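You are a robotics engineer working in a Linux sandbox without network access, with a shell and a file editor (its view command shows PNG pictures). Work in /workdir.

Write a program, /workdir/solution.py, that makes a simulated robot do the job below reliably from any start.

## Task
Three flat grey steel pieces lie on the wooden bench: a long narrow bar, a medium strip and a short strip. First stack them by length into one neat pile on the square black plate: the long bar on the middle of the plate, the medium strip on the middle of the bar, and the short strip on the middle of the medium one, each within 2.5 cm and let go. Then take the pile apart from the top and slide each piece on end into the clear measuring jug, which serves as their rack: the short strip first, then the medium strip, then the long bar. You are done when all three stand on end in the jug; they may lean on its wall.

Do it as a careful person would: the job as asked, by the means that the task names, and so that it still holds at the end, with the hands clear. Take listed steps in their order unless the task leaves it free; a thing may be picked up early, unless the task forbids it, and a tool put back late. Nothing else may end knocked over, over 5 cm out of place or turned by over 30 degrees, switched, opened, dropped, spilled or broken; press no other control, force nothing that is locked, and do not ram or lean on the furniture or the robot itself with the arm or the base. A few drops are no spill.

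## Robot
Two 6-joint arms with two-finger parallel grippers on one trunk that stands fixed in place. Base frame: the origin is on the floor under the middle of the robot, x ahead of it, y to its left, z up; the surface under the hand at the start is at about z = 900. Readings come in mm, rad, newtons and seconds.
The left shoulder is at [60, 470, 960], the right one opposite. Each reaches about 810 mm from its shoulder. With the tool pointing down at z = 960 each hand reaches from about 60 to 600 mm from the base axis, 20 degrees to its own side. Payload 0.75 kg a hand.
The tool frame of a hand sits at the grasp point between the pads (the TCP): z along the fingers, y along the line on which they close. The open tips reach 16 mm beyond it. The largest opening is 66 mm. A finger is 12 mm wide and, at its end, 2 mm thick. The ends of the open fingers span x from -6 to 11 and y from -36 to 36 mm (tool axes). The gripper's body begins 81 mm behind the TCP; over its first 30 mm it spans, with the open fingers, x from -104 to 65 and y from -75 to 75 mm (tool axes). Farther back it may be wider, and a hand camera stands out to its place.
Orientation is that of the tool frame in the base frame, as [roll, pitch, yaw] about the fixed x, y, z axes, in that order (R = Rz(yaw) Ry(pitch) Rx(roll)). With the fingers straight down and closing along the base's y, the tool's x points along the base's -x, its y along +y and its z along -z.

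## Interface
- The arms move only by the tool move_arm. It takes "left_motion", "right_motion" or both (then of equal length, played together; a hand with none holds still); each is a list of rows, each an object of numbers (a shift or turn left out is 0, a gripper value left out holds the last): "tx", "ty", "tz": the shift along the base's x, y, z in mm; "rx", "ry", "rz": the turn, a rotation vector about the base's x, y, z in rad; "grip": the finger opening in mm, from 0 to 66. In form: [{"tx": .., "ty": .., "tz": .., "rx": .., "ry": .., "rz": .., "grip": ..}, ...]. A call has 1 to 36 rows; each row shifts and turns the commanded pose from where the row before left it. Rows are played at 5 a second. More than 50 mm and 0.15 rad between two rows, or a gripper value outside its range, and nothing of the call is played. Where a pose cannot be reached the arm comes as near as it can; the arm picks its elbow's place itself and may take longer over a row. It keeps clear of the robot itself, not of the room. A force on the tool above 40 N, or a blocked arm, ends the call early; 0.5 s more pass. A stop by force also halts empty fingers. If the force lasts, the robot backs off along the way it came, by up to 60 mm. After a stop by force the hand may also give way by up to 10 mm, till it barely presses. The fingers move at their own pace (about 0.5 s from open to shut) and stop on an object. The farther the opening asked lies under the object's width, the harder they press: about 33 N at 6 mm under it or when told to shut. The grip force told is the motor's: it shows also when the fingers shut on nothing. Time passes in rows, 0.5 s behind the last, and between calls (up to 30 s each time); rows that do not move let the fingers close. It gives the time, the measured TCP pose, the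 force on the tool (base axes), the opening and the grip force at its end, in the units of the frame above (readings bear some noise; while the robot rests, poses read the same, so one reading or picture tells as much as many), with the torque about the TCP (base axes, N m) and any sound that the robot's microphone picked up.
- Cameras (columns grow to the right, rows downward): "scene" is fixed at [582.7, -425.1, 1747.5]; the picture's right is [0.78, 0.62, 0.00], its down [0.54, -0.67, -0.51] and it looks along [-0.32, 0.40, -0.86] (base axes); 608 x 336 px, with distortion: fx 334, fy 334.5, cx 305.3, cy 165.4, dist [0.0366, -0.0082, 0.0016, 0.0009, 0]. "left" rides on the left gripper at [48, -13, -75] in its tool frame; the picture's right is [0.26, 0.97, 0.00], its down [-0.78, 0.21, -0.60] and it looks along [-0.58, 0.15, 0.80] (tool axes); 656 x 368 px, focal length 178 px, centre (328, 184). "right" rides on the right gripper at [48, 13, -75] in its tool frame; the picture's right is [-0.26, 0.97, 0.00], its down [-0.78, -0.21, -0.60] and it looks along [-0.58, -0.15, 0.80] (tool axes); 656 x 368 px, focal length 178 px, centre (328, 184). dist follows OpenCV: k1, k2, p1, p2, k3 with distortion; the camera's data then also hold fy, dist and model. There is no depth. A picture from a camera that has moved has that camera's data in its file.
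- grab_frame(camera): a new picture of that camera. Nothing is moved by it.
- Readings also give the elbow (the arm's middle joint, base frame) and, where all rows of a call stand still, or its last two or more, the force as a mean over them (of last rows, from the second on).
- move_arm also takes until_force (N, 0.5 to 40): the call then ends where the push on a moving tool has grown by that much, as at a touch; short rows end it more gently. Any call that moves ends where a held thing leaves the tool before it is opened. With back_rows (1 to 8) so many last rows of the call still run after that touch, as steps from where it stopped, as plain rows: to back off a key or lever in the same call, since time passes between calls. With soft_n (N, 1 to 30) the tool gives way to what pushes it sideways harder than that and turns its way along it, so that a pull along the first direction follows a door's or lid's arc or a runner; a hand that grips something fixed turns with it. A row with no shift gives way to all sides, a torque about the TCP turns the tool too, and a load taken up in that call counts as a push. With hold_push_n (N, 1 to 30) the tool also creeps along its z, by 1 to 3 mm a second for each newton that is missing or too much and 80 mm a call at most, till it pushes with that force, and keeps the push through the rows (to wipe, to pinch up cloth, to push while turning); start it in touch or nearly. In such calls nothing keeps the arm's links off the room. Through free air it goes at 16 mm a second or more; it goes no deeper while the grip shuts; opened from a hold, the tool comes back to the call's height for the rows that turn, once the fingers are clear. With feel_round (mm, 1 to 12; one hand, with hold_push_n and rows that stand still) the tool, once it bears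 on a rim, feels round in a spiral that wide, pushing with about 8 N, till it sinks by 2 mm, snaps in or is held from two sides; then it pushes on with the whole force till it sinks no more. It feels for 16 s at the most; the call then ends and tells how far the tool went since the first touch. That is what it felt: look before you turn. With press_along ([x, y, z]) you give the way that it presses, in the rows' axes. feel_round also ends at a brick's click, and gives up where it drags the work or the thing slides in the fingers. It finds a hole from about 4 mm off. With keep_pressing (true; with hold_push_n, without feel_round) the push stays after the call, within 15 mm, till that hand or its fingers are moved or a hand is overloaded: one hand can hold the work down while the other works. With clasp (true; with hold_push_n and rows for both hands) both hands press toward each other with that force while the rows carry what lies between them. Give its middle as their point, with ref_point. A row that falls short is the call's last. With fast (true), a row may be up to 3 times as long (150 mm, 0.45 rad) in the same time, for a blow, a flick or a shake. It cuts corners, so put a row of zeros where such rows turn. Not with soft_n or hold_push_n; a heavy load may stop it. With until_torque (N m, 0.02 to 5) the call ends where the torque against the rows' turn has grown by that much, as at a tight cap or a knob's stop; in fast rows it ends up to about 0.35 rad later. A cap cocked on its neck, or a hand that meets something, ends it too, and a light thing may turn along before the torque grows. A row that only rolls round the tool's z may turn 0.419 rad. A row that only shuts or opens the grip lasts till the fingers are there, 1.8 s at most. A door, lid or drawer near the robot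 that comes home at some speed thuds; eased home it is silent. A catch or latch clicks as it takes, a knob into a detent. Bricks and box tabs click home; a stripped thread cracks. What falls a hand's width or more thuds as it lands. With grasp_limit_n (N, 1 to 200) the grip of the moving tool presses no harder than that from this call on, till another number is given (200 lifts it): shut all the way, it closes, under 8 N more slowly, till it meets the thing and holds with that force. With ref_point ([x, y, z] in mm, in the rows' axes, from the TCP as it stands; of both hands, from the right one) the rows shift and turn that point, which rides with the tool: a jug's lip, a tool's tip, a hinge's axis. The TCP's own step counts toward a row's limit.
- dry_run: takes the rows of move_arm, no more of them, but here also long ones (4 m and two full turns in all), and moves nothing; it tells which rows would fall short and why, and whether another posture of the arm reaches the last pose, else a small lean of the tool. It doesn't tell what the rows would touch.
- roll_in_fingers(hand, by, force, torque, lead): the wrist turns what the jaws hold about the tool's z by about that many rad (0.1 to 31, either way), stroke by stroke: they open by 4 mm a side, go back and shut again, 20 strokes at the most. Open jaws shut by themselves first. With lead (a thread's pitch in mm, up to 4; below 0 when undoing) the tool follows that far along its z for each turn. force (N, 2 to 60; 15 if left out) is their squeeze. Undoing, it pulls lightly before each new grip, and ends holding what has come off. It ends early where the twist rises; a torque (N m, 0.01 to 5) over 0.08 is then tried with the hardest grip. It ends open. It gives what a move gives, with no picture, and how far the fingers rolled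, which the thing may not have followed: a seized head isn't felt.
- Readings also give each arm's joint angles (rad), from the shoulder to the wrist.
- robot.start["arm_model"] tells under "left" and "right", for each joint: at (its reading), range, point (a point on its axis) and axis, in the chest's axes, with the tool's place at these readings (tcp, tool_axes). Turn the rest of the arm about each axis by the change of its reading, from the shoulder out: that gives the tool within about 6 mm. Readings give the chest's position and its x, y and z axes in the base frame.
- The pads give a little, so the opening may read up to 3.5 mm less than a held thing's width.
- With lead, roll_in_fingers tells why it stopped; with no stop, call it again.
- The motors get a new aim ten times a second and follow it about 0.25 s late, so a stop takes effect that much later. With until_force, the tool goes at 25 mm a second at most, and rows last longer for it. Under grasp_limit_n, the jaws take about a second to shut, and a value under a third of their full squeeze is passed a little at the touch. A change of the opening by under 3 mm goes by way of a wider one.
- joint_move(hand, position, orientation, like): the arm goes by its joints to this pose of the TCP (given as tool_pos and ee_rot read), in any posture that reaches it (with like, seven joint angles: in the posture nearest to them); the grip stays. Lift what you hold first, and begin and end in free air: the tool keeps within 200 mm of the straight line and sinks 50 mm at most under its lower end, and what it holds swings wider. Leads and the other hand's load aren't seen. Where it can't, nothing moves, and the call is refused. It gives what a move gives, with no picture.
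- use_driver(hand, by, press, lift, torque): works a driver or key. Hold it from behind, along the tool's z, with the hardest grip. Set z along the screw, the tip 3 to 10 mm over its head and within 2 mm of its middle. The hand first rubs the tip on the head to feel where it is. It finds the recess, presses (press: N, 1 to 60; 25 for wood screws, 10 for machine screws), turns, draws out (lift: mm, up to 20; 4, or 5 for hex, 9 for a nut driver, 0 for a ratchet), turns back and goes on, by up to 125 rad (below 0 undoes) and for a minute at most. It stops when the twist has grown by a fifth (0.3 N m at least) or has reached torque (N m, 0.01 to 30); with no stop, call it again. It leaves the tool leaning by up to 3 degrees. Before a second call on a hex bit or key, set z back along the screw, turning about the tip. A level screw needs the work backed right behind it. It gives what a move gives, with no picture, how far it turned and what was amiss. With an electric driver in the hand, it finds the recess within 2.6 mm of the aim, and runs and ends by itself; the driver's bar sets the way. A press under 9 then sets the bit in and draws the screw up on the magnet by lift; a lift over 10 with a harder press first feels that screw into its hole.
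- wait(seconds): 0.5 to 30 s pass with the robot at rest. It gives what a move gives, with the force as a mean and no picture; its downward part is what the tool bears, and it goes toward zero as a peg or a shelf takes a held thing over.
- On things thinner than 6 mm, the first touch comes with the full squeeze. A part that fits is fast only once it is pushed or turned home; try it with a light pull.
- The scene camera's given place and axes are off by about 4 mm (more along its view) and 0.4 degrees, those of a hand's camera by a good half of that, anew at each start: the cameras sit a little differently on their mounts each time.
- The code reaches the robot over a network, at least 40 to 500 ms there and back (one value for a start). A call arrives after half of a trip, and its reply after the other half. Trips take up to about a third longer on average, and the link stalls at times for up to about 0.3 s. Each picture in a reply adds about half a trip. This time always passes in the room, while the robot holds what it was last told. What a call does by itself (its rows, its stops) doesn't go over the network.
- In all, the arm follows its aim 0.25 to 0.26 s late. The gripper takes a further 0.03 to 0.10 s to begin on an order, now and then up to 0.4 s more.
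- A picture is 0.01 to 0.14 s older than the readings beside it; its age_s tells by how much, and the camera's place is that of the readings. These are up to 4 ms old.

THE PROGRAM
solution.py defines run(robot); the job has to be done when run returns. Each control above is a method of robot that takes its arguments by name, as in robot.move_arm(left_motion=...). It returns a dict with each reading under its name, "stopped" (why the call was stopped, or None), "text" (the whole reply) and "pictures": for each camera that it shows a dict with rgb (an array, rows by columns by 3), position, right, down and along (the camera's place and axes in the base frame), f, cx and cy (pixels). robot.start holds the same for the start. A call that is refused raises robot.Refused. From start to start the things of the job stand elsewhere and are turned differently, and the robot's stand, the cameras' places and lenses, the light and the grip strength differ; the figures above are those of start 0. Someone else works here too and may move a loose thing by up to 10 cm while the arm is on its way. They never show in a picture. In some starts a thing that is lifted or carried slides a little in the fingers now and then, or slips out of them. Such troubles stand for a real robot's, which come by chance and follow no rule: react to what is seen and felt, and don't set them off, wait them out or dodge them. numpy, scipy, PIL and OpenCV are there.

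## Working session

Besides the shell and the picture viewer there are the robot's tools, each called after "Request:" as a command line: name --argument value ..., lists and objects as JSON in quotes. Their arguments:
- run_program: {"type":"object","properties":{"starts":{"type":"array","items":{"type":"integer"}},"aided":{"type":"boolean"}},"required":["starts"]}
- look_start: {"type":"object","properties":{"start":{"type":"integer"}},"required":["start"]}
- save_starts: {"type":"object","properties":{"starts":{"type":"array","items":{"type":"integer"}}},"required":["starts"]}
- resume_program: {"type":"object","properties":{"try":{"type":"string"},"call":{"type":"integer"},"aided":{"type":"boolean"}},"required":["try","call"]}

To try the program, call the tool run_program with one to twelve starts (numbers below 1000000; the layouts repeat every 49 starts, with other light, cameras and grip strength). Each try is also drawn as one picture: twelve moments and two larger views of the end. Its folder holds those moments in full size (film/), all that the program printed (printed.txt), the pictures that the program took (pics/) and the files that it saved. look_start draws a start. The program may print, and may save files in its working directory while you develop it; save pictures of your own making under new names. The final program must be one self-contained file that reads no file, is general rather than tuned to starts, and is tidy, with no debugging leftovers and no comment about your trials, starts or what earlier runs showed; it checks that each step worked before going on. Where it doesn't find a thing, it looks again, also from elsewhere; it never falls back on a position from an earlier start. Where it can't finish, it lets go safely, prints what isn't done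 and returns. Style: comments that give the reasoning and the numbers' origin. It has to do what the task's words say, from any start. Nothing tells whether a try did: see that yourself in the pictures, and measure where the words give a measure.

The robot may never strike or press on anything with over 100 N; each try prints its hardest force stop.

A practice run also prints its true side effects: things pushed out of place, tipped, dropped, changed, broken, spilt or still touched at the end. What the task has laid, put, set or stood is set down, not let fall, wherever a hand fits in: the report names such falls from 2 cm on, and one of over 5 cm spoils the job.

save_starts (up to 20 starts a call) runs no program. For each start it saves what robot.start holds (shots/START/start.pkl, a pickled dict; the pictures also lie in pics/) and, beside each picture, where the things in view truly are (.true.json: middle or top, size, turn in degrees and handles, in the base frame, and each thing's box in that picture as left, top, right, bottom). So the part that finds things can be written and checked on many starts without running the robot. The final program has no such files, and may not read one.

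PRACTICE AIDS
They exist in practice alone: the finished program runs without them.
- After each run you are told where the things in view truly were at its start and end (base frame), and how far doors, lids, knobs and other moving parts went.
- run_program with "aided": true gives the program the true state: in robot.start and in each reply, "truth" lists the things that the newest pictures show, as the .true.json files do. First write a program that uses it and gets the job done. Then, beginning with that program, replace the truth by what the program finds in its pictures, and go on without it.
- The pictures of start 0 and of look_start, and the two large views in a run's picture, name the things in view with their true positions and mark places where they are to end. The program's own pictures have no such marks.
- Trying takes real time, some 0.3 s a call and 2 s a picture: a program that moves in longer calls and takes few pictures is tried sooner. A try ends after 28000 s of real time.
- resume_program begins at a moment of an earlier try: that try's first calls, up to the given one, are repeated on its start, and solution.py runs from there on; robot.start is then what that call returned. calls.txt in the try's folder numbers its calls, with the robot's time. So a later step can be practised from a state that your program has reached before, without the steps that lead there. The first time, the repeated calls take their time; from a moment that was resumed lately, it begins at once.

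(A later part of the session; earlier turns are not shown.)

View /workdir/runs/056_start612/film.png

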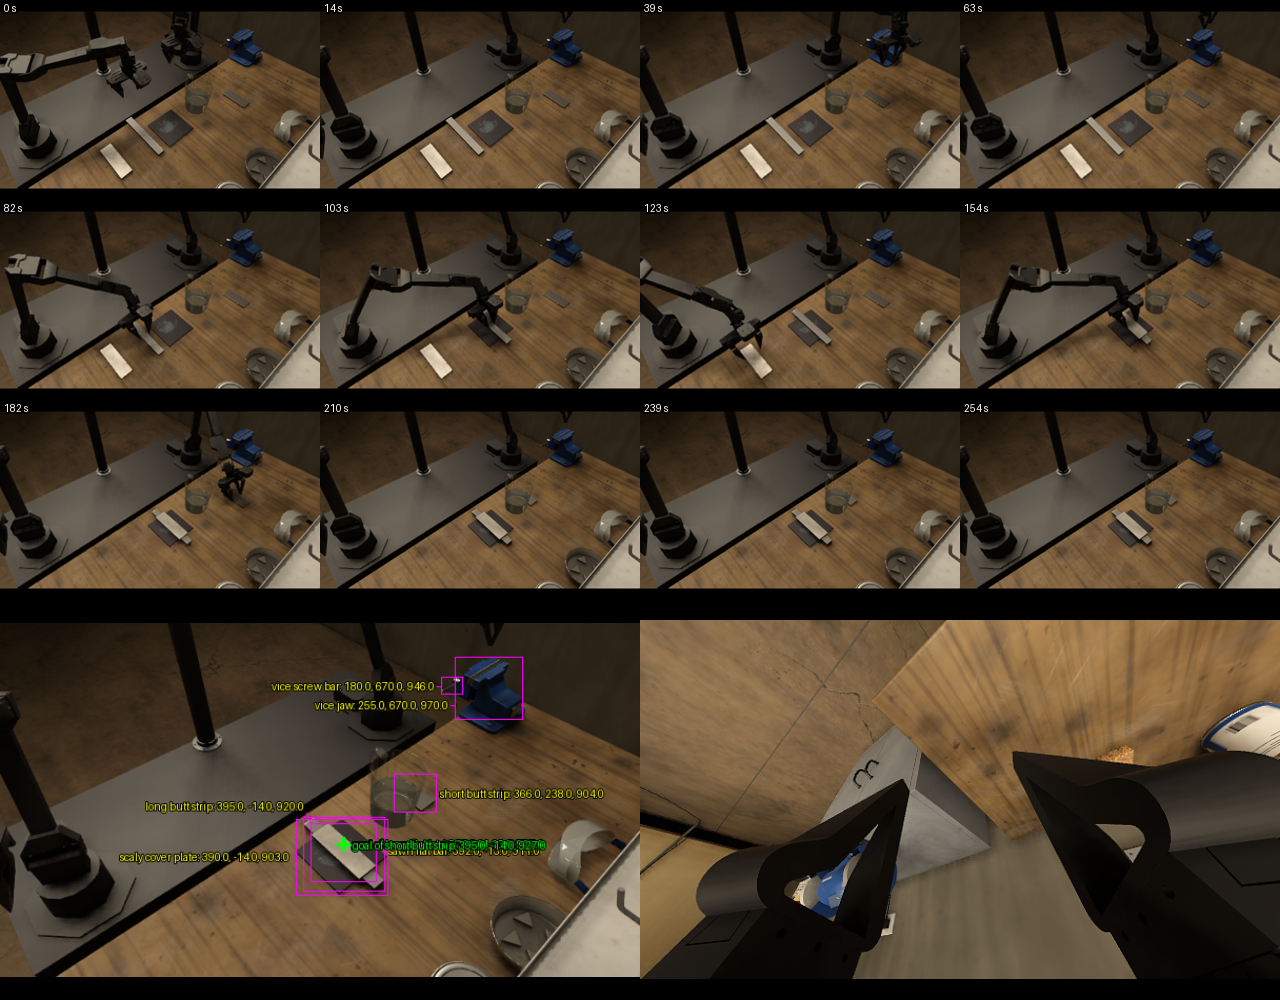

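```bash
cd /workdir && sed -n 331,628p src/p4.py; sed -n 730,800p src/p4.py
```

```text
    # -- picking up and setting down

    def approach(self, hand, plan, wanted):
        """Hover over the best of the poses from `plan` until a look no longer shifts it.

        Returns that pose, and which of the wanted things were seen.
        """
        goal, seen = None, set()
        for _ in range(5):
            poses, cost = plan()
            poses, cost = poses.reshape(-1, 4, 4), cost.ravel()
            change = 0 * cost if goal is None else apart(poses, goal)
            best = np.argmin(cost + np.minimum(change / 3, 15))
            if cost[best] > UTMOST:
                break
            if goal is not None and change[best] < 12:
                hand.settle(backed_off(poses[best], HOVER), 3.0)
                return poses[best], seen
            goal = poses[best]
            hand.travel(backed_off(goal, HOVER))
            seen = hand.look(wanted)
            if wanted and not seen:
                seen = self.overview(wanted)
        self.planner.vain_grips = []  # if there is nothing better, they deserve another try
        raise Stuck(f"the {hand.side} hand cannot get to its place")

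    def missed(self, name, how, *grips):
        """The error to raise when a piece is not as thought. It is looked for afresh, and the grips are shunned."""
        self.planner.vain_grips += grips
        self.at_jug, self.missed_at = None, self.world.place(name)
        self.world.lose(name, self.missed_at)
        return Stuck(f"the {name} {how}")

    def gone(self, name, seen):
        """Whether a piece has left its place. One that was found again where it was missed is just hard to see."""
        return name not in seen and length((self.world.place(name) - self.missed_at)[:2]) > 5

    def sound(self, hand, name, grip):
        """The height of a piece's underside at a grip.

        The pictures give heights to 3 mm, too roughly for a pile, so the fingers feel its top.
        """
        world, tips = self.world, carry(grip, Held.TIPS[None])[0]
        spot = world.firm_point(name, tips)
        top, underside = world.height_at(name, spot), world.height_at(name, tips) - SIZE[name][2]
        goal = shifted(grip, [*(spot - tips)[:2], top - tip_height(grip)])
        if np.diff(self.planner.hovering(hand.side, np.array([grip, goal]), 6.0)) > RELAY:
            return underside  # that spot is too near the jug, or too far out
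        hand.grip(6)
        touch = hand.descend(goal, 7.0)
        if touch is None or touch > 7:
            raise self.missed(name, "does not lie at the height thought", grip)
        world.feel(hand.side, top)
        underside += tip_height(hand.pose) - top
        hand.slide(-35 * grip[:3, 2])
        return underside

    def pick(self, side, name, offset, onward=0.0):
        """Pinch a piece `offset` ahead of its middle. `onward` is the cost of each tilt later on."""
        hand, world, planner = self.use(side), self.world, self.planner

        def plan():  # what comes later bears on the choice, but not on whether it is tried
            poses, cost = planner.picks(side, name, offset)
            total = ranked(cost) + np.minimum(onward - np.min(onward), LIMIT)
            return poses, total - total.min() + cost.flat[total.argmin()]

        grip, seen = self.approach(hand, plan, [name])
        if self.gone(name, seen):
            raise self.missed(name, "does not lie as it did")
        if world.lying_on(name):
            raise Stuck(f"something has come to lie on the {name}")
        on_bench = planner.tip_level(name) == BENCH
        flush = not on_bench and planner.flush(name, grip)
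        if not on_bench:
            grip = shifted(grip, UP * (self.sound(hand, name, grip) + SPARE * flush - tip_height(grip)))
        # Each finger comes down in the middle of the free space on its side.
        left, right = np.clip((planner.finger_room(name, grip) - 4) / 2, 1.5, 8.0)
        grip = shifted(grip, grip[:3, 1] * (left - right) / 2)
        hand.grip(SIZE[name][1] + left + right)
        for _ in range(4):
            touch = hand.descend(grip, 8.0 if on_bench else 0.0)
            if not flush or tip_height(hand.pose) > tip_height(grip) - SPARE + 0.7:
                break
            hand.slide(-25 * grip[:3, 2])  # a joint that breaks free can take the hand too deep
        else:
            raise Stuck(f"the fingers do not stop level with the {name}")
        if touch is not None and touch > 3:  # closer fingers may pass what they have met beside the piece
            hand.grip(SIZE[name][1] + 3)
            touch = hand.descend(grip, 8.0 if on_bench else 0.0)
        if touch is not None and touch > 4.5:
            raise self.missed(name, "leaves a finger no room to come down", grip)
        if touch is not None and on_bench:
            world.feel(side, BENCH)
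        place = world.place(name)
        # From this close a piece on other steel may not show, but there the fingers have felt it.
        if (self.gone(name, hand.look([name])) and on_bench) or length((world.place(name) - place)[:2]) > 8:
            raise self.missed(name, "has moved from between the fingers")
        hand.grip(0, LOOSE[name] if offset else FIRM)
        if not hand.holds(name):
            raise self.missed(name, "was missed by the fingers", grip)
        planner.vain_grips, self.missed_at = [], np.zeros(3)
        hand.held = Held.between(name, hand.pose, world.frame(name))
        del world.lying[name]
        if not offset:
            with self.lifting(hand):
                hand.back_off()

    @contextlib.contextmanager
    def lifting(self, hand):
        """A piece that cannot be lifted may be caught under another, so it is let go again."""
        try:
            yield
        except Stuck:
            if hand.held:
                self.sink(hand)
            raise

    def let_go(self, hand):
        """Open the fingers on a piece that lies flat, draw back, and see where it lies."""
        name, frame = hand.held.name, hand.pose @ hand.held.frame
        self.world.put(name, [frame[0, 3], frame[1, 3], np.arctan2(frame[1, 0], frame[0, 0])], 4.0)
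        hand.held = None
        hand.grip(SIZE[name][1] + 16)
        hand.back_off()
        hand.grip(OPEN)
        if name not in hand.look([name]):
            raise self.missed(name, "does not lie where it was put")

    def put(self, hand, aim, watched=()):
        """Set a level piece down on the place that `aim` gives; the `watched` things bear on that."""
        world, held = self.world, hand.held

        def plan():
            frames = [world.lying_frame(held.name, place, world.resting(held.name, place))
                      for place in (aim(), aim() + UP * np.pi)]
            poses = np.array(frames) @ np.linalg.inv(held.frame)
            return poses, self.planner.hovering(hand.side, poses, hand.width + 16, held)

        goal, seen = self.approach(hand, plan, watched)
        if watched and not seen and hand.excess < 0:  # the load hides too much, so look from aside
            if not self.inspect(hand.side, world.place(PLATE), watched, []):
                raise Stuck("the plate does not lie as it did")
            goal, _ = self.approach(hand, plan, ())
        # If the pile is gone from under it, the piece goes on down to the bench.
        touch = hand.descend(goal, tip_height(goal) - BENCH + 10)
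        if touch is None or touch > 20:
            raise Stuck(f"the {held.name} does not come to rest where it should")
        self.let_go(hand)

    def sink(self, hand):
        """Set a piece down right where it is, for want of a way to anywhere else."""
        name, start, room = hand.held.name, hand.pose, self.planner.floor_room(hand.pose, None)
        hand.grip(0, LOOSE[name])
        hand.lower(lambda height: shifted(start, (height - room) * UP), Held.TIPS, 35.0)
        hand.held = hand.held.swung(yaw_and_tilt(hand.pose)[1] - np.pi / 2)
        self.let_go(hand)

    def stand_up(self, hand, swing):
        """Raise the pinched end until the piece hangs at about this swing, then clamp it."""
        name, planner = hand.held.name, self.planner
        with self.lifting(hand):
            for poses in np.split(planner.lift(hand.side, name, hand.pose, swing), 4):
                hand.play(poses)
        hand.settle(poses[-1], 6.0)
        force = LOOSE[name]
        for _ in range(4):
            tilt = yaw_and_tilt(hand.pose)[1]
            hand.held = hand.held.swung(np.clip(hand.held.swing, tilt - HANG, tilt + HANG))
            hand.gauge(hand.picture())
            hang, short = abs(tilt - hand.held.swing), swing - hand.held.swing
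            if hang > 2 * HANG:
                force *= 0.8
                hand.grip(0, force)
            elif -10 * DEG < short < 7 * DEG:
                break
            else:  # the hand has to tilt farther than the swing wanted, by what friction holds
                hand.held = hand.held.swung(swing)
                hand.travel(planner.retilt(hand.side, hand.pose, hand.held, swing + np.sign(short) * hang))
        hand.grip(0)

    def lay_down(self, hand, spots, ahead=0.0):
        """Lay what a hand holds on the best of the spots, `ahead` being the cost of going on from each."""
        planner, held = self.planner, hand.held
        flat, upright, cost = planner.laying(hand.side, held, spots)
        total = cost + (ahead + length(spots[:, :2] - hand.pose[:2, 3]) / 40)[:, None] + 1e6 * (cost > LIMIT)
        best = np.unravel_index(np.argmin(total), total.shape)
        if not held.hangs:
            return self.put(hand, lambda: spots[best[0]])
        # The foot is stood on the bench, and the loosened hand swings down about it.
        hand.travel(shifted(upright[best], 30 * UP))
        if hand.lower(lambda height: shifted(upright[best], height * UP), held.foot, 25.0) is None:
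            raise Stuck(f"the {held.name} does not come to stand on the bench")
        hand.grip(0, LOOSE[held.name])
        arc = planner.arc(flat[best], SIZE[held.name][0] / 2 + held.ahead, 1.0, held.swing + HANG)
        for poses in np.array_split(arc[9:0:-1], 4):
            hand.play(poses)
        hand.descend(flat[best], 10.0)
        hand.held = held.swung(yaw_and_tilt(hand.pose)[1] - np.pi / 2)
        self.let_go(hand)

    def drag(self, side, name, which):
        """Slide a piece under the shut fingers, out of a place where it cannot be pinched."""
        hand, planner = self.use(side), self.planner
        start, seen = self.approach(hand, lambda: [v[which] for v in planner.dragging(side, name)], [name])
        if self.gone(name, seen):
            raise self.missed(name, "does not lie as it did")
        _, shift, place = (v[which] for v in planner.drags(name))
        planner.past_drags.append(start)
        hand.grip(3)
        if hand.descend(start, 10.0) is None:
            raise self.missed(name, "does not lie at the height thought")
        hand.advance(shifted(hand.pose, np.linspace(0, 1, 15)[1:, None] * shift), hold_push_n=8, press_along=[0, 0, -1])
        self.world.moved_to(name, place)
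        hand.back_off()
        hand.grip(OPEN)
        if name not in hand.look([name]):
            self.world.lose(name, place)
            self.take_stock()

    def relay(self, name, onward=None, direct=np.inf):
        """Move a piece to another place if it goes on from there for less than `direct`."""
        if direct < RELAY:
            return False
        cost, side, kind, detail, spots, ahead = self.planner.relay(name, onward)
        if min(cost, ranked(direct)) > 2 * LIMIT:  # it may be hemmed in, so a neighbour gives way first
            if any(self.relay(other, direct=UTMOST) for other in self.world.neighbours(name)):
                self.relay(name, onward)
                return True
        if cost + RELAY * (direct < UTMOST) >= ranked(direct):
            return False
        hand = self.hands[side]
        if kind == "drag":
            self.drag(side, name, detail)
            return True
        if kind == "end":
            self.pick(side, name, self.planner.end_offset(name))
            self.stand_up(hand, detail)
        else:
            self.pick(side, name, 0.0, detail)
        self.lay_down(hand, spots, ahead)
        return True

    def uncover(self, names):
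        """Move the topmost of these pieces out of the way, if there is any."""
        for name in reversed(self.world.flat_things()):
            if name in names:
                if not self.relay(name):
                    raise Stuck(f"the {name} is in the way and out of reach")
                return True
        return False

    # -- the pile

    def piled(self, name):
        """Whether a piece lies well within the 25 mm allowed, and squarely enough to bear the next."""
        world = self.world
        off = world.place(name) - world.place(UNDER[name])
        along, across = np.abs(off[:2] @ turn(2, world.place(name)[2])[:2, :2])
        return (abs(world.lying[name][0] - self.planner.pile_height(name)) < 1 and np.hypot(along, across) < 17
                and (name == BAR or across < 9 and abs(wrap(off[2], np.pi)) < 10 * DEG))

    def build_pile(self):
        """Do one handling toward the pile. Returns whether it is finished."""
        world, planner = self.world, self.planner
        name = next((name for name in PIECES if not self.piled(name)), None)
        if name is None:
            self.pile_was_built = True
            return True
        under, later = UNDER[name], PIECES[PIECES.index(name) + 1:]
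        if self.uncover([other for other in later if other in world.lying_on(name) + world.lying_on(PLATE)]):
            return False
        yaw = planner.pile_yaw() if name == BAR else None

        def aim():
            return np.r_[world.place(under)[:2], yaw] if name == BAR else world.place(under)

        put = {side: planner.piling(side, name, aim()) for side in self.hands}
        direct, side = min(((planner.picks(s, name, 0.0)[1] + put[s]).min(), s) for s in self.hands)
        if not self.relay(name, lambda spots: np.minimum.reduce([
                (planner.grips(s, name, spots, BENCH, 0.0)[1] + put[s]).min((-2, -1)) for s in self.hands]), direct):
            self.pick(side, name, 0.0, put[side])
            self.put(self.hands[side], aim, [PLATE, *PIECES[:PIECES.index(name)]])
        return False

    # -- the jug

    def choose_racking(self):
        """The arm and the heading for all three pieces, so that they come to lean like books."""
        choices = []
        for side in self.hands:
            cost, yaw = self.planner.rack_yaw(side)
            cost += sum(min(self.planner.picks(side, name, self.planner.end_offset(name))[1].min(), 1.5 * RELAY)
                        for name in PIECES if name not in self.racked)
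            choices.append((cost, side, yaw))
        return min(choices)[1:]

    def rack_next(self):
            hand.grip(OPEN)

    def persist(self, step):
        """Repeat a step until it reports that it is finished, taking stock after each mishap."""
        troubles, shaken = [], False
        for _ in range(HANDLINGS):
            try:
                if shaken:
                    self.free_hands()
                    self.take_stock()
                    self.study_jug()
                    shaken = False
                if step():
                    return
            except Stuck as stuck:
                troubles, shaken = troubles + [str(stuck)], True
                if troubles[-REPEATS:] == [str(stuck)] * REPEATS:
                    raise
                print(f"Trying again: {stuck}.")
        raise Stuck("too much keeps going wrong")

    def wind_up(self):
        """End with empty hands that are clear of everything."""
        for _ in range(3):
            try:
                self.free_hands()
                self.use(None)
                return
            except Stuck as stuck:
                print(f"While putting the arms away: {stuck}.")
        for hand in self.hands.values():
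            with contextlib.suppress(Stuck):
                if hand.held:
                    self.sink(hand)


def run(robot):
    job = Job(robot)
    try:
        for step in (job.survey, job.build_pile, job.rack_next):
            job.persist(step)
        print("Done: the pile was built, and all three pieces stand in the jug.")
    except Stuck as stuck:
        undone = [] if job.pile_was_built else ["building the pile"]
        undone += [f"standing the {name} in the jug" for name in reversed(PIECES) if name not in job.racked]
        print(f"Given up: {stuck}. Not done: {', '.join(undone) or 'seeing that the jug still stands'}.")
    finally:
        job.wind_up()
```

```bash
cd /workdir && tail -22 runs/056_start612/calls.txt; ls runs/056_start612/pics | grep png | tail -16 | tr '\n' ' '; grep -n "    def " src/p3.py; grep -n "def route" -A75 src/p3.py
```

```text
139 216.9 s move_arm
140 217.4 s grab_frame
141 221.6 s move_arm
142 222.7 s move_arm
143 224.1 s move_arm
144 227.2 s move_arm
145 228.7 s move_arm
146 229.1 s grab_frame
147 232.8 s move_arm
148 233.9 s move_arm
149 234.3 s grab_frame
150 237.9 s move_arm
151 239.1 s move_arm
152 239.4 s grab_frame
153 242.9 s move_arm
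154 244.0 s move_arm
155 244.4 s grab_frame
156 248.0 s move_arm
157 249.1 s move_arm
158 249.5 s grab_frame
159 252.9 s move_arm
160 254.0 s move_arm
071_scene.png 087_right.png 092_right.png 105_right.png 113_right.png 114_scene.png 128_right.png 137_left.png 148_left.png 162_scene.png 166_left.png 173_scene.png 176_scene.png 179_scene.png 182_scene.png 185_scene.png 65:    def __init__(self, world, pictures):
74:    def jug_distance(self, points, hollow=False):
96:    def room(self, side, T, opening, held=None, hollow=False):
110:    def strain(self, side, T):
123:    def overload(self, side, T, load):
127:    def cost(self, side, T, opening, held=None, hollow=False, room=28.0):
138:    def hovering(self, side, T, opening, held=None):
144:    def tip_level(self, name):
149:    def finger_room(self, name, T):
159:    def flush(self, name, T):
165:    def grips(self, side, name, places, height, offset):
178:    def picks(self, side, name, offset):
187:    def end_offset(self, name):
190:    def crowding(self, name, places, but=()):
198:    def pile_height(self, name):
202:    def map_bench(self, picture):
209:    def bare_share(self, points):
214:    def footprint(self, name, places, grown):
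217:    def free_spots(self, name, near):
225:    def laying(self, side, held, spots):
242:    def drags(self, name):
251:    def dragging(self, side, name):
273:    def relay(self, name, onward):
308:    def piling(self, side, name, place):
312:    def pile_yaw(self):
333:    def arc(grip, reach, share, tilt, part=np.arange(1, 13) / 12):
346:    def lift(self, side, name, grip, swing):
356:    def retilt(self, side, T, held, tilt):
366:    def in_jug(self, held, yaw, height, entry_lean, foot, lean):
376:    def slide_in(self, side, held, yaw):
391:    def best_swing(self, side, name, yaw):
398:    def rack_yaw(self, side):
406:    def floor_room(self, T, held):
413:    def astray(T, held):
420:    def home(self, side):
428:    def lookouts(self, name):
458:    def viewpoint(self, side, point, held, opening, avoid=()):
473:    def route(self, side, start, goal, held, opening):
481:        def polar(T):
488:        def curve(inner, count):
495:        def trouble(T):
499:        def price(inner):
473:    def route(self, side, start, goal, held, opening):
474-        """A smooth way from one pose to another, as closely spaced poses.
475-
476-        It is a Bezier curve in radius, bearing and height about the shoulder, and in the hand's
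477-        yaw and tilt. Its three inner points are found by trying ever smaller random changes.
478-        """
479-        arm = self.world.arms[side]
480-
481-        def polar(T):
482-            yaw, tilt = yaw_and_tilt(T)
483-            bearing = arm.bearing(T[:3, 3])
484-            return np.array([length((T[:3, 3] - arm.shoulder)[:2]), bearing, T[2, 3], wrap(yaw - bearing), tilt])
485-
486-        ends = np.array([polar(start), polar(goal)])
487-
488-        def curve(inner, count):
489-            t = np.linspace(0, 1, count)[:, None]
490-            weights = np.array([1, 4, 6, 4, 1]) * t ** np.arange(5) * (1 - t) ** np.arange(4, -1, -1)
491-            radius, bearing, z, spin, tilt = np.moveaxis(weights[:, 1:4] @ inner + weights[:, ::4] @ ends, -1, 0)
492-            points = arm.shoulder * [1, 1, 0] + heading(bearing) * radius[..., None] + UP * z[..., None]
493-            return hand_pose(points, bearing + spin, tilt)
494-
495-        def trouble(T):
496-            return (self.cost(side, T, opening, held, room=60) + over(self.floor_room(T, held), 32, 2)
497-                    + self.astray(T, held))
498-
499-        def price(inner):
500-            T = curve(inner, 24)
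501-            steps, cost = strides(T), trouble(T)
502-            along = 1 + np.minimum(cost[..., 1:] + cost[..., :-1], 5000) / 12
503-            if not held:
504-                return (steps * along).sum(-1) + cost.max(-1)
505-            # A load is kept low, in case it slips, and is raised where the shoulder can do that.
506-            along = along + np.maximum(T[..., 1:, 2, 3] - max(ends[:, 2]), 0) / 200
507-            raising = np.maximum(np.diff(arm.joints(T)[..., 1]), 0) * self.overload(side, T, WEIGHT[held.name])[..., 1:]
508-            return (steps * along + 300 * raising).sum(-1) + cost.max(-1)
509-
510-        straight = ends[0] + np.array([[0.25], [0.5], [0.75]]) * (ends[1] - ends[0])
511-        best = straight
512-        if trouble(curve(straight, 24)).max() > 3 and apart(start, goal) > 30:
513-            size = np.array([90, 0.12, 90, 0.25, 0.25])
514-            higher, nearer, tilted = grid([0, 60, 150, 250, 380], [0, -100, -220, 120], [0, 0.35])
515-            tried = straight + np.stack([nearer, 0 * higher, higher, 0 * higher, tilted], -1)[:, None]
516-            for scale in (1, 0.8, 0.6, 0.45, 0.3, 0.2, 0.12):
517-                elite = tried[np.argsort(price(tried))[:4]]
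518-                changes = self.random.normal(size=(80, 3, 5)) * (self.random.random((80, 3, 5)) < 0.5)
519-                tried = np.concatenate([elite, np.repeat(elite, 20, 0) + scale * size * changes])
520-            best = tried[np.argmin(price(tried))]
521-        way = curve(best, 401)
522-        cost = trouble(way[::5])
523-        if cost.max() > 1.3 * max(cost[0], cost[-1], LIMIT):
524-            raise Stuck(f"the {side} arm has no free way")
525-        return way
```

```bash
cd /workdir && sed -n 1,307p src/p3.py; sed -n 1,60p dv.py | head -40; ls t4*.py
```

```text
# ---------------------------------------------------------------------------------- planning

# Costs are counted so that LIMIT uses up a margin, and a second handling costs RELAY.
# Several costs may add up, but nothing is tried beyond UTMOST.
LIMIT, RELAY, UTMOST = 100.0, 40.0, 150.0
TILTS = np.arange(-20, 46, 5) * DEG
HOVER = 45.0  # how far back along the fingers the hand stops for a last look
# On a pile the fingertips stay this far above a piece below that they could pinch as well.
SPARE = 2.5
# How far from its end a piece is pinched to let it swivel. More is safer against slipping, but the
# fingers then go deeper into the jug, and the weight has less leverage.
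INSET = {SHORT: 20.0, MEDIUM: 28.0, BAR: 55.0}
PROPPED = 0.65  # the share of its weight that is on that pinch while the far end still rests
HANG = 15 * DEG  # how far short of the vertical the pads' friction leaves a piece that hangs
# Where a piece's foot goes, from the jug's axis away from the hand, and how it leans that way when it
# is let go: by twice the 4 degrees at which a strip topples, so all three come to lean on the far wall
# like books. On the wet floor a foot skids once its piece leans by some 20 degrees, so it is stood as
# near that wall as the fingers have room for.
STANCE = {SHORT: (19.0, 7.5 * DEG), MEDIUM: (20.0, 8.5 * DEG), BAR: (16.0, 8.5 * DEG)}
# The gripper's rail, the housing ahead of it, and the camera behind.
HAND_BODY = np.concatenate([block((-25, 25), (-75, 75), (-81, -115), (2, 7, 2)),
                            block((-104, -60), (-25, 25), (-81, -135), (2, 3, 2)),
                            block((42, 65), (-30, 30), (-68, -111), (2, 3, 2))])
CAMERA_EDGE = block((65, 65), (-30, 30), (-68, -68), (1, 3, 1))  # the body's lowest part under a tilt


def over(value, easy, limit):
    """A cost that is 0 up to `easy` and reaches LIMIT at `limit`."""
    return LIMIT * np.maximum((value - easy) / (limit - easy), 0) ** 2


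def ranked(cost):
    """A move's cost, raised if it would not be tried, so that a detour of several moves is preferred."""
    return cost + UTMOST * (cost > UTMOST)


def outside(*beyond):
    """The signed distance to a box, from how far a point lies beyond it in each direction."""
    return np.sqrt(sum(np.maximum(b, 0) ** 2 for b in beyond)) + np.minimum(np.maximum.reduce(beyond), 0)


def finger_points(opening):
    """Points along the fingers' outer edges."""
    z = np.arange(16, -66, -9.0)
    x0, x1, _, y = (np.interp(-z, -FINGER[:, 0], FINGER[:, k]) for k in range(1, 5))
    return np.concatenate([np.stack([x, side * (opening / 2 + y), z], -1) for x in (x0, x1) for side in (-1, 1)])


def backed_off(T, distance):
    return shifted(T, -np.asarray(distance)[..., None] * T[..., :3, 2])


def pinch(place, height, flip, tilt, offset):
    """The pose that pinches a piece `offset` ahead of its middle with the fingertips at `height`."""
    yaw = place[..., 2] + flip
    T = hand_pose(place * [1, 1, 0] + heading(yaw) * np.asarray(offset)[..., None], yaw, tilt, Held.TIPS)
    return shifted(T, UP * (height - tip_height(T))[..., None])


class Planner:
    """Chooses grips, places and ways by what they cost in reach and in room around the jug."""

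    def __init__(self, world, pictures):
        self.world = world
        self.lenses = {source: Picture(source, data) for source, data in pictures.items()}
        self.random = np.random.default_rng(0)
        self.bare = None  # where the bench is free, in squares of 10 mm
        self.vain_grips, self.past_drags = [], []  # poses from which a second try promises little

    # -- single poses

    def jug_distance(self, points, hollow=False):
        """How far points are from the jug; with `hollow`, points that belong inside it or over it."""
        world = self.world
        top = max(JUG_RIM, world.jug_content)
        if JUG not in world.lying:  # not found yet: keep above its height
            return outside(points[..., 2] - top, 200 - points[..., 0])
        x, y, z = np.moveaxis(points - world.frame(JUG)[:3, 3], -1, 0)
        radius = np.hypot(x, y)
        wall = radius - jug_radius(np.minimum(z, JUG_RIM))
        if hollow:  # fingers that come to rest on the rim just end the way down a little early
            distance = outside(-wall - WALL, z - JUG_RIM)
            return np.maximum(distance, distance / 2)
        distance = outside(wall, z - top)
        aside = np.abs(wrap(BEARINGS[:, None] - BEARINGS[world.handle_bearings()])).min(1)
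        index = np.round(np.arctan2(y, x) / BEARINGS[1]).astype(int)
        for half_turns, reach, low, high in ((0, HANDLE_REACH, 930, 1041), (1, SPOUT_REACH, 1025, JUG_RIM)):
            k = (index + half_turns * len(BEARINGS) // 2) % len(BEARINGS)
            out = radius * np.cos(aside)[k]
            distance = np.minimum(distance, outside(np.maximum(out - reach, RIM_RADIUS - out),
                                                    radius * np.sin(aside)[k] - 12, np.maximum(z - high, low - z)))
        return distance

    def room(self, side, T, opening, held=None, hollow=False):
        """The least distance of the hand, its load and the arm from the jug."""
        arm = self.world.arms[side]
        points = finger_points(opening)
        if held:
            points = np.concatenate([points, carry(held.frame, body(held.name, (9, 2, 1)))])
        wrist, elbow = arm.wrist(T)[..., None, :], arm.elbow(arm.joints(T))[..., None, :]
        links = np.concatenate([wrist + np.linspace(0, 1, 9)[:, None] * (elbow - wrist),
                                wrist + np.array([[35.0], [70.0]]) * T[..., None, :3, 2],
                                elbow + np.array([[0.15], [0.3], [0.45]]) * (arm.shoulder - elbow)], -2)
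        return np.minimum.reduce([self.jug_distance(carry(T, points), hollow).min(-1),
                                  self.jug_distance(carry(T, HAND_BODY)).min(-1),
                                  self.jug_distance(links).min(-1) - 38])  # the links' radius

    def strain(self, side, T):
        """The cost of coming near a joint's stop, a straight wrist or a straight elbow.

        With the elbow bent by under 45 degrees, friction alone reads as nearly the 40 N that stop a move.
        """
        arm = self.world.arms[side]
        _, rise, elbow, roll, bend, spin = np.moveaxis(self.world.joints(side, T), -1, 0) / DEG
        to_wrist = arm.wrist(T) - arm.shoulder
        return (over(rise, 18, 10.5) + over(elbow, 52, 20) + over(elbow, 28, 21) + over(elbow, 135, 155)
                + over(length(to_wrist), arm.upper + arm.fore - 5, arm.upper + arm.fore + 15)
                + over(length(to_wrist[..., :2]), 150, 80) + over(bend, 28, 12) + over(bend, 114, 125)
                + over(np.abs(roll), 110, 160) + over(np.abs(spin), 120, 168))

    def overload(self, side, T, load):
        """The cost of a load that the shoulder can barely lift there, or only lower."""
        return 25 * np.maximum(self.world.arms[side].burden(T, load) - LIFTS + 0.5, 0)

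    def cost(self, side, T, opening, held=None, hollow=False, room=28.0):
        cost = np.array(self.strain(side, T))
        near = cost < 4 * LIMIT  # the rest is out of the question anyway
        cost[near] += over(self.room(side, T[near], opening, held, hollow), room, -5 if hollow else 2)
        lowest = carry(T[near], CAMERA_EDGE)
        cost[near] += over((lowest[..., 2] - self.world.ground(lowest)).min(-1), 5, -5)
        if held:  # the pads hold 0.09 N m or more, which is the bar's weight 18 mm off them
            cost += over(length((T[..., :3, :3] @ (held.frame[:3, 3] - Held.TIPS))[..., :2]), 14, 40)
            cost += self.overload(side, T, WEIGHT[held.name])
        return cost

    def hovering(self, side, T, opening, held=None):
        """The cost of poses that the hand comes to along its fingers."""
        return np.maximum(self.cost(side, T, opening, held), self.cost(side, backed_off(T, HOVER), opening, held))

    # -- grips and places

    def tip_level(self, name):
        """The height that the fingertips go down to beside a piece."""
        under = self.world.lying[name][0]
        return under if under < BENCH + 0.5 else under + SPARE

    def finger_room(self, name, T):
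        """How much free space lies beside a piece where the fingers come down, on either side."""
        along, side, gap = grid([-14, 0, 12], [1, -1], np.arange(1, 25))
        yaw = yaw_and_tilt(T)[0]
        points = carry(pose(turn(2, yaw), carry(T, Held.TIPS[None])[..., 0, :]),
                       np.stack([along, side * (SIZE[name][1] / 2 + gap), 0 * gap], -1))
        points = points.reshape(yaw.shape + (3, 2, 24, 3))
        edges = self.world.height_at(name, points[..., 1:2, :, :1, :]) - SIZE[name][2]
        return np.cumprod((self.world.ground(points, [name]) < edges + SPARE + 0.5).all(-3), -1).sum(-1)

    def flush(self, name, T):
        """Whether fingers that reach below a piece could also pinch another one under it."""
        edges = block((-8, 8), (-SIZE[name][1] / 2, SIZE[name][1] / 2), (0, 0))
        edges = carry(pose(turn(2, yaw_and_tilt(T)[0]), carry(T, Held.TIPS[None])[0]), edges)
        return (self.world.ground(edges, [name, PLATE], margin=5) > BENCH).any()

    def grips(self, side, name, places, height, offset):
        """The poses and costs of pinching a piece at `places`: by place, by side and by tilt."""
        T = pinch(np.asarray(places)[..., None, None, :], height, np.array([[0], [np.pi]]), TILTS, offset)
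        cost = self.hovering(side, T, min(SIZE[name][1] + 16, OPEN))
        if offset:  # it is to be stood up from there
            share, tilt = grid([0.9, 0.3, -0.4], np.array([10, 35, 60]) * DEG)
            tops = self.arc(T[..., :1, :, :], SIZE[name][0] - INSET[name], share, tilt, np.ones(1))[..., 0, :, :]
            top = self.cost(side, tops, SIZE[name][1]) + 3 * self.overload(side, tops, WEIGHT[name]) + 8 * (0.9 - share)
            cost = np.maximum(cost, top.min(-1, keepdims=True))
        cost += self.overload(side, T, WEIGHT[name] * (PROPPED if offset else 1))
        # Nearly upright fingers hold best, and the camera sees most.
        return T, cost + ((TILTS - 10 * DEG) / (8 * DEG)) ** 2

    def picks(self, side, name, offset):
        """Like grips, for a piece as it lies among its neighbours. If it leans on one, the hand leans with it."""
        place, frame = self.world.place(name), self.world.frame(name)
        T, cost = self.grips(side, name, place, self.tip_level(name), offset)
        T = frame @ np.linalg.inv(pose(turn(2, place[2]), frame[:3, 3])) @ T
        cost = np.maximum(cost, self.hovering(side, T, min(SIZE[name][1] + 16, OPEN)))
        cost += sum(RELAY * (length((T - vain)[..., :3, 3]) < 20) for vain in self.vain_grips)
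        return T, cost + over(self.finger_room(name, T).min(-1), 17, 5)

    def end_offset(self, name):
        return INSET[name] - SIZE[name][0] / 2

    def crowding(self, name, places, but=()):
        """The cost of laying a piece at `places` for how near it comes to other things."""
        points = carry(pose(turn(2, places[..., 2]), places * [1, 1, 0] + UP * (BENCH + 35)), body(name, (12, 3, 1)))
        cost = over(self.jug_distance(points).min(-1), 25, 3)
        for other in self.world.flat_things([name, *but]):
            cost = cost + over(self.world.gap(other, points).min(-1), 26, 5)
        return cost

    def pile_height(self, name):
        """The height of a piece's underside in the finished pile."""
        return BENCH + SIZE[PLATE][2] + sum(SIZE[n][2] for n in PIECES[:PIECES.index(name)])

    def map_bench(self, picture):
        """Note where the bench is free but for the job's flat things, by a scene picture."""
        points = np.stack(np.meshgrid(np.arange(80) * 10, np.arange(-60, 61) * 10, BENCH, indexing="ij"), -1)[:, :, 0]
        pixels = picture.pixels(self.world.camera(picture), points)
        wood = (picture.grey(sample(picture.rgb, pixels)) < 0.5) & (sample(picture.blind(None, [], 0), pixels) < 0.2)
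        self.bare = wood | (self.world.ground(points, margin=14) > BENCH)

    def bare_share(self, points):
        """The share of the points (..., k, 3) that lie on free bench."""
        x, y = np.round(points[..., 0] / 10).astype(int), np.round(points[..., 1] / 10).astype(int) + 60
        return self.bare[np.clip(x, 0, 79), np.clip(y, 0, 120)].mean(-1)

    def footprint(self, name, places, grown):
        return carry(pose(turn(2, places[..., 2]), places * [1, 1, 0]), body(name, (9, 3, 1), grown))

    def free_spots(self, name, near):
        """Places on bare wood, amid the things, where a piece can lie; the nearest first."""
        spots = np.stack(grid(np.arange(FRONT + 40, 621, 28), np.arange(-400, 441, 30), np.arange(6) * 30 * DEG), -1)
        spots = spots[(self.crowding(name, spots) < 1) & (self.bare_share(self.footprint(name, spots, 12.0)) > 0.93)]
        if not len(spots):
            raise Stuck(f"there is no room to lay the {name} down")
        return spots[np.argsort(length(spots[:, :2] - near[:2]))[:700]]

    def laying(self, side, held, spots):
        """How a piece in the hand is laid on the spots, either way round.

        Returns the poses that hold it flat there, those that stand it on its foot first, and the costs.
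        """
        spots = spots[:, None] + np.array([[0], [np.pi]]) * UP
        if not held.hangs:
            flat = pinch(spots, BENCH, 0.0, held.swing + np.pi / 2, -held.ahead)
            return flat, None, self.hovering(side, flat, OPEN, held)
        flat = pinch(spots[..., None, :], BENCH, 0.0, TILTS, -held.ahead)
        cost = self.hovering(side, flat, OPEN) + np.abs(TILTS - 15 * DEG) * 10
        flat = np.take_along_axis(flat, cost.argmin(-1)[..., None, None, None], -3)[..., 0, :, :]
        feet = spots * [1, 1, 0] + heading(spots[..., 2]) * SIZE[held.name][0] / 2 + UP * (BENCH + 2)
        upright = hand_pose(feet, spots[..., 2], held.swing + HANG, held.foot)
        standing = self.cost(side, shifted(upright, 30 * UP), SIZE[held.name][1], held)
        return flat, upright, cost.min(-1) + standing + over(feet[..., 0], FRONT + 35, FRONT + 20)

    def drags(self, name):
        """Ways to drag a piece: the points pressed on, their shifts, and the places reached."""
        place = self.world.place(name)
        # Pressed off its middle, a piece goes straight only along its length.
        kinds = [(0, eighth) for eighth in range(8)] + [(end, eighth) for end in (-0.3, 0.3) for eighth in (0, 4)]
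        offset, eighth, distance = np.array([(*kind, distance) for kind in kinds for distance in (40, 80, 120)]).T
        shifts = heading(place[2] + eighth * np.pi / 4) * distance[:, None]
        return place * [1, 1, 0] + heading(place[2]) * SIZE[name][0] * offset[:, None], shifts, place + shifts

    def dragging(self, side, name):
        """The first poses and the costs of the drags, with shut fingers: by drag, by yaw and by tilt."""
        world, place = self.world, self.world.place(name)
        points, shifts, ends = self.drags(name)
        yaws = world.arms[side].bearing(place) + np.arange(-3, 4)[:, None] * 30 * DEG
        tilts = np.arange(-20, 21, 10) * DEG  # flatter fingers slide over the steel
        T = pinch(points[:, None, None], world.height_at(name, points)[:, None, None], yaws, tilts, 0.0)
        cost = np.maximum.reduce([self.hovering(side, shifted(T, part * shifts[:, None, None]), 0.0)
                                  for part in (0, 0.5, 1)]) + ((tilts - 5 * DEG) / (10 * DEG)) ** 2
        cost += sum(RELAY * (apart(T, past) < 25) for past in self.past_drags)
        # On its way the piece should not come nearer to anything that it does not pass over.
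        under = [other for other in world.flat_things([name]) if name in world.lying_on(other)]
        crowding = self.crowding(name, place + np.linspace(0, 1, 6)[:, None, None] * shifts, under)
        nearer = np.maximum(crowding.max(0) - max(crowding[0, 0] + 10, 50), 0)
        free = (nearer < RELAY) & (self.bare_share(self.footprint(name, ends, 0.0)) > 0.8)
        # The floor beyond the edge can be as brown as the wood, so that is ruled out by itself.
        free &= (np.minimum(ends, points + shifts)[:, 0] > FRONT + 25) | (shifts[:, 0] > 0)
        beside = [other for other in under if other != PLATE]
        left_on = sum(np.mean(world.gap(other, self.footprint(name, ends, 12.0)) < 0, -1) for other in beside)
        on_the_way = nearer + crowding[-1] + 2 * LIMIT * left_on + length(shifts) / 10
        return T, cost + np.where(free, on_the_way, np.inf)[:, None, None]

    def relay(self, name, onward):
        """The best first move of a piece toward a place from which it can go on at the cost `onward`.

        Without `onward`, any place will do where it can be picked up again. It is carried by its middle,
        or hanging by its end, or dragged. Returns the cost in all, the arm, the kind of move, its detail,
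        and the free spots with the cost of going on from each.
        """
        place, end = self.world.place(name), self.end_offset(name)
        spots = self.free_spots(name, place)
        count, places = len(spots), np.concatenate([spots, self.drags(name)[2]])
        swings = np.array([10, 30]) * DEG
        middles, ends, hanging = {}, {}, {}
        for side in self.world.arms:
            middles[side] = ranked(self.grips(side, name, places, BENCH, 0.0)[1].min(-2))
            ends[side] = ranked(self.grips(side, name, places, BENCH, end)[1].min((-2, -1)))
            hanging[side] = np.array([self.laying(side, Held(name, s, -end, 0.0), spots)[2].min(-1) for s in swings])
        # A place may also serve as the start of further moves. A piece held by its middle keeps the
        # hand's tilt; one held by its end does not, but standing it up is as much trouble again.
        ahead = ranked(onward(places)) if onward else np.minimum(*middles.values()).min(-1)
        for side in 2 * list(self.world.arms):
            by_tilt = (middles[side] + ahead[:, None])[:count].min(0)
            ahead = np.minimum.reduce([ahead, RELAY + (middles[side] + by_tilt).min(-1),
                                       2 * RELAY + ends[side] + (hanging[side] + ahead[:count]).min()])
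        ahead, dragged = ahead[:count] + np.abs(wrap(spots[:, 2] - place[2], np.pi)) * 2, ahead[count:]
        choices, far = [], length((spots - place)[:, :2]) / 40
        for side in self.world.arms:
            by_tilt = (middles[side][:count] + (ahead + far)[:, None]).min(0)
            by_swing = (hanging[side] + ahead + far).min(-1)
            by_drag = ranked(self.dragging(side, name)[1].min((-2, -1))) + dragged
            swing = swings[by_swing.argmin()]
            choices += [((ranked(self.picks(side, name, 0.0)[1]) + by_tilt).min(), side, "middle", by_tilt),
                        (ranked(self.picks(side, name, end)[1].min()) + RELAY + by_swing.min(), side, "end", swing),
                        (by_drag.min() + RELAY, side, "drag", by_drag.argmin())]
        return *min(choices, key=lambda choice: choice[0]), spots, ahead

import json,pickle,numpy as np,cv2
from mont import mont
def load(i):
    s=pickle.load(open(f'/workdir/shots/{i}/start.pkl','rb'))
    T={}
    for c in ['scene','left','right']:
        for t in json.load(open(f'/workdir/shots/{i}/pics/000_{c}.true.json'))['things']:
            T[t['name']]=t
    return s,T
def proj(p,P):
    P=np.asarray(P,float)-np.asarray(p['position'])
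    x=P@np.asarray(p['right']);y=P@np.asarray(p['down']);z=P@np.asarray(p['along'])
    z=np.maximum(z,1)
    x=x/z;y=y/z
    if 'dist' in p:
        k1,k2,p1,p2,k3=p['dist'];r2=x*x+y*y;g=1+k1*r2+k2*r2*r2+k3*r2**3
        x,y=x*g+2*p1*x*y+p2*(r2+2*x*x),y*g+p1*(r2+2*y*y)+2*p2*x*y
    return np.stack([p['cx']+p['f']*x,p['cy']+p.get('fy',p['f'])*y],-1)
def rect(t,z=None):
    a=np.radians(t['yaw']);u=np.array([np.cos(a),np.sin(a),0]);v=np.array([-np.sin(a),np.cos(a),0])
    c=np.array(t['centre'],float);c[2]=t['foot_top_z'][1] if z is None else z
    L,W=t['size'][:2]
    return np.array([c+u*L/2*i+v*W/2*j for i,j in [(1,1),(1,-1),(-1,-1),(-1,1)]])
def circ(c,r,z,n=60):
    a=np.linspace(0,2*np.pi,n);return np.stack([c[0]+r*np.cos(a),c[1]+r*np.sin(a),z+0*a],-1)
def draw(im,p,P,col,s=1,closed=True):
    cv2.polylines(im,[np.round(((proj(p,P)+.5)*s-.5)*16).clip(-1e6,1e6).astype(np.int32)],closed,col,1,cv2.LINE_AA,4)
PIECES=['sawn flat bar','long butt strip','short butt strip','scaly cover plate']
def overlay(p,T,s=1):
    im=cv2.resize(p['rgb'][:,:,::-1],None,fx=s,fy=s,interpolation=cv2.INTER_CUBIC)
    for n in PIECES:
        if n in T: draw(im,p,rect(T[n]),(0,255,0),s)
    j=T['water jug'];draw(im,p,circ(j['centre'],60,1045),(0,255,255),s);draw(im,p,circ(j['centre'],50,900),(0,255,255),s)
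    return im
t4.py
t40.py
t41.py
t42.py
t43.py
t44.py
t45.py
t46.py
t47.py
```

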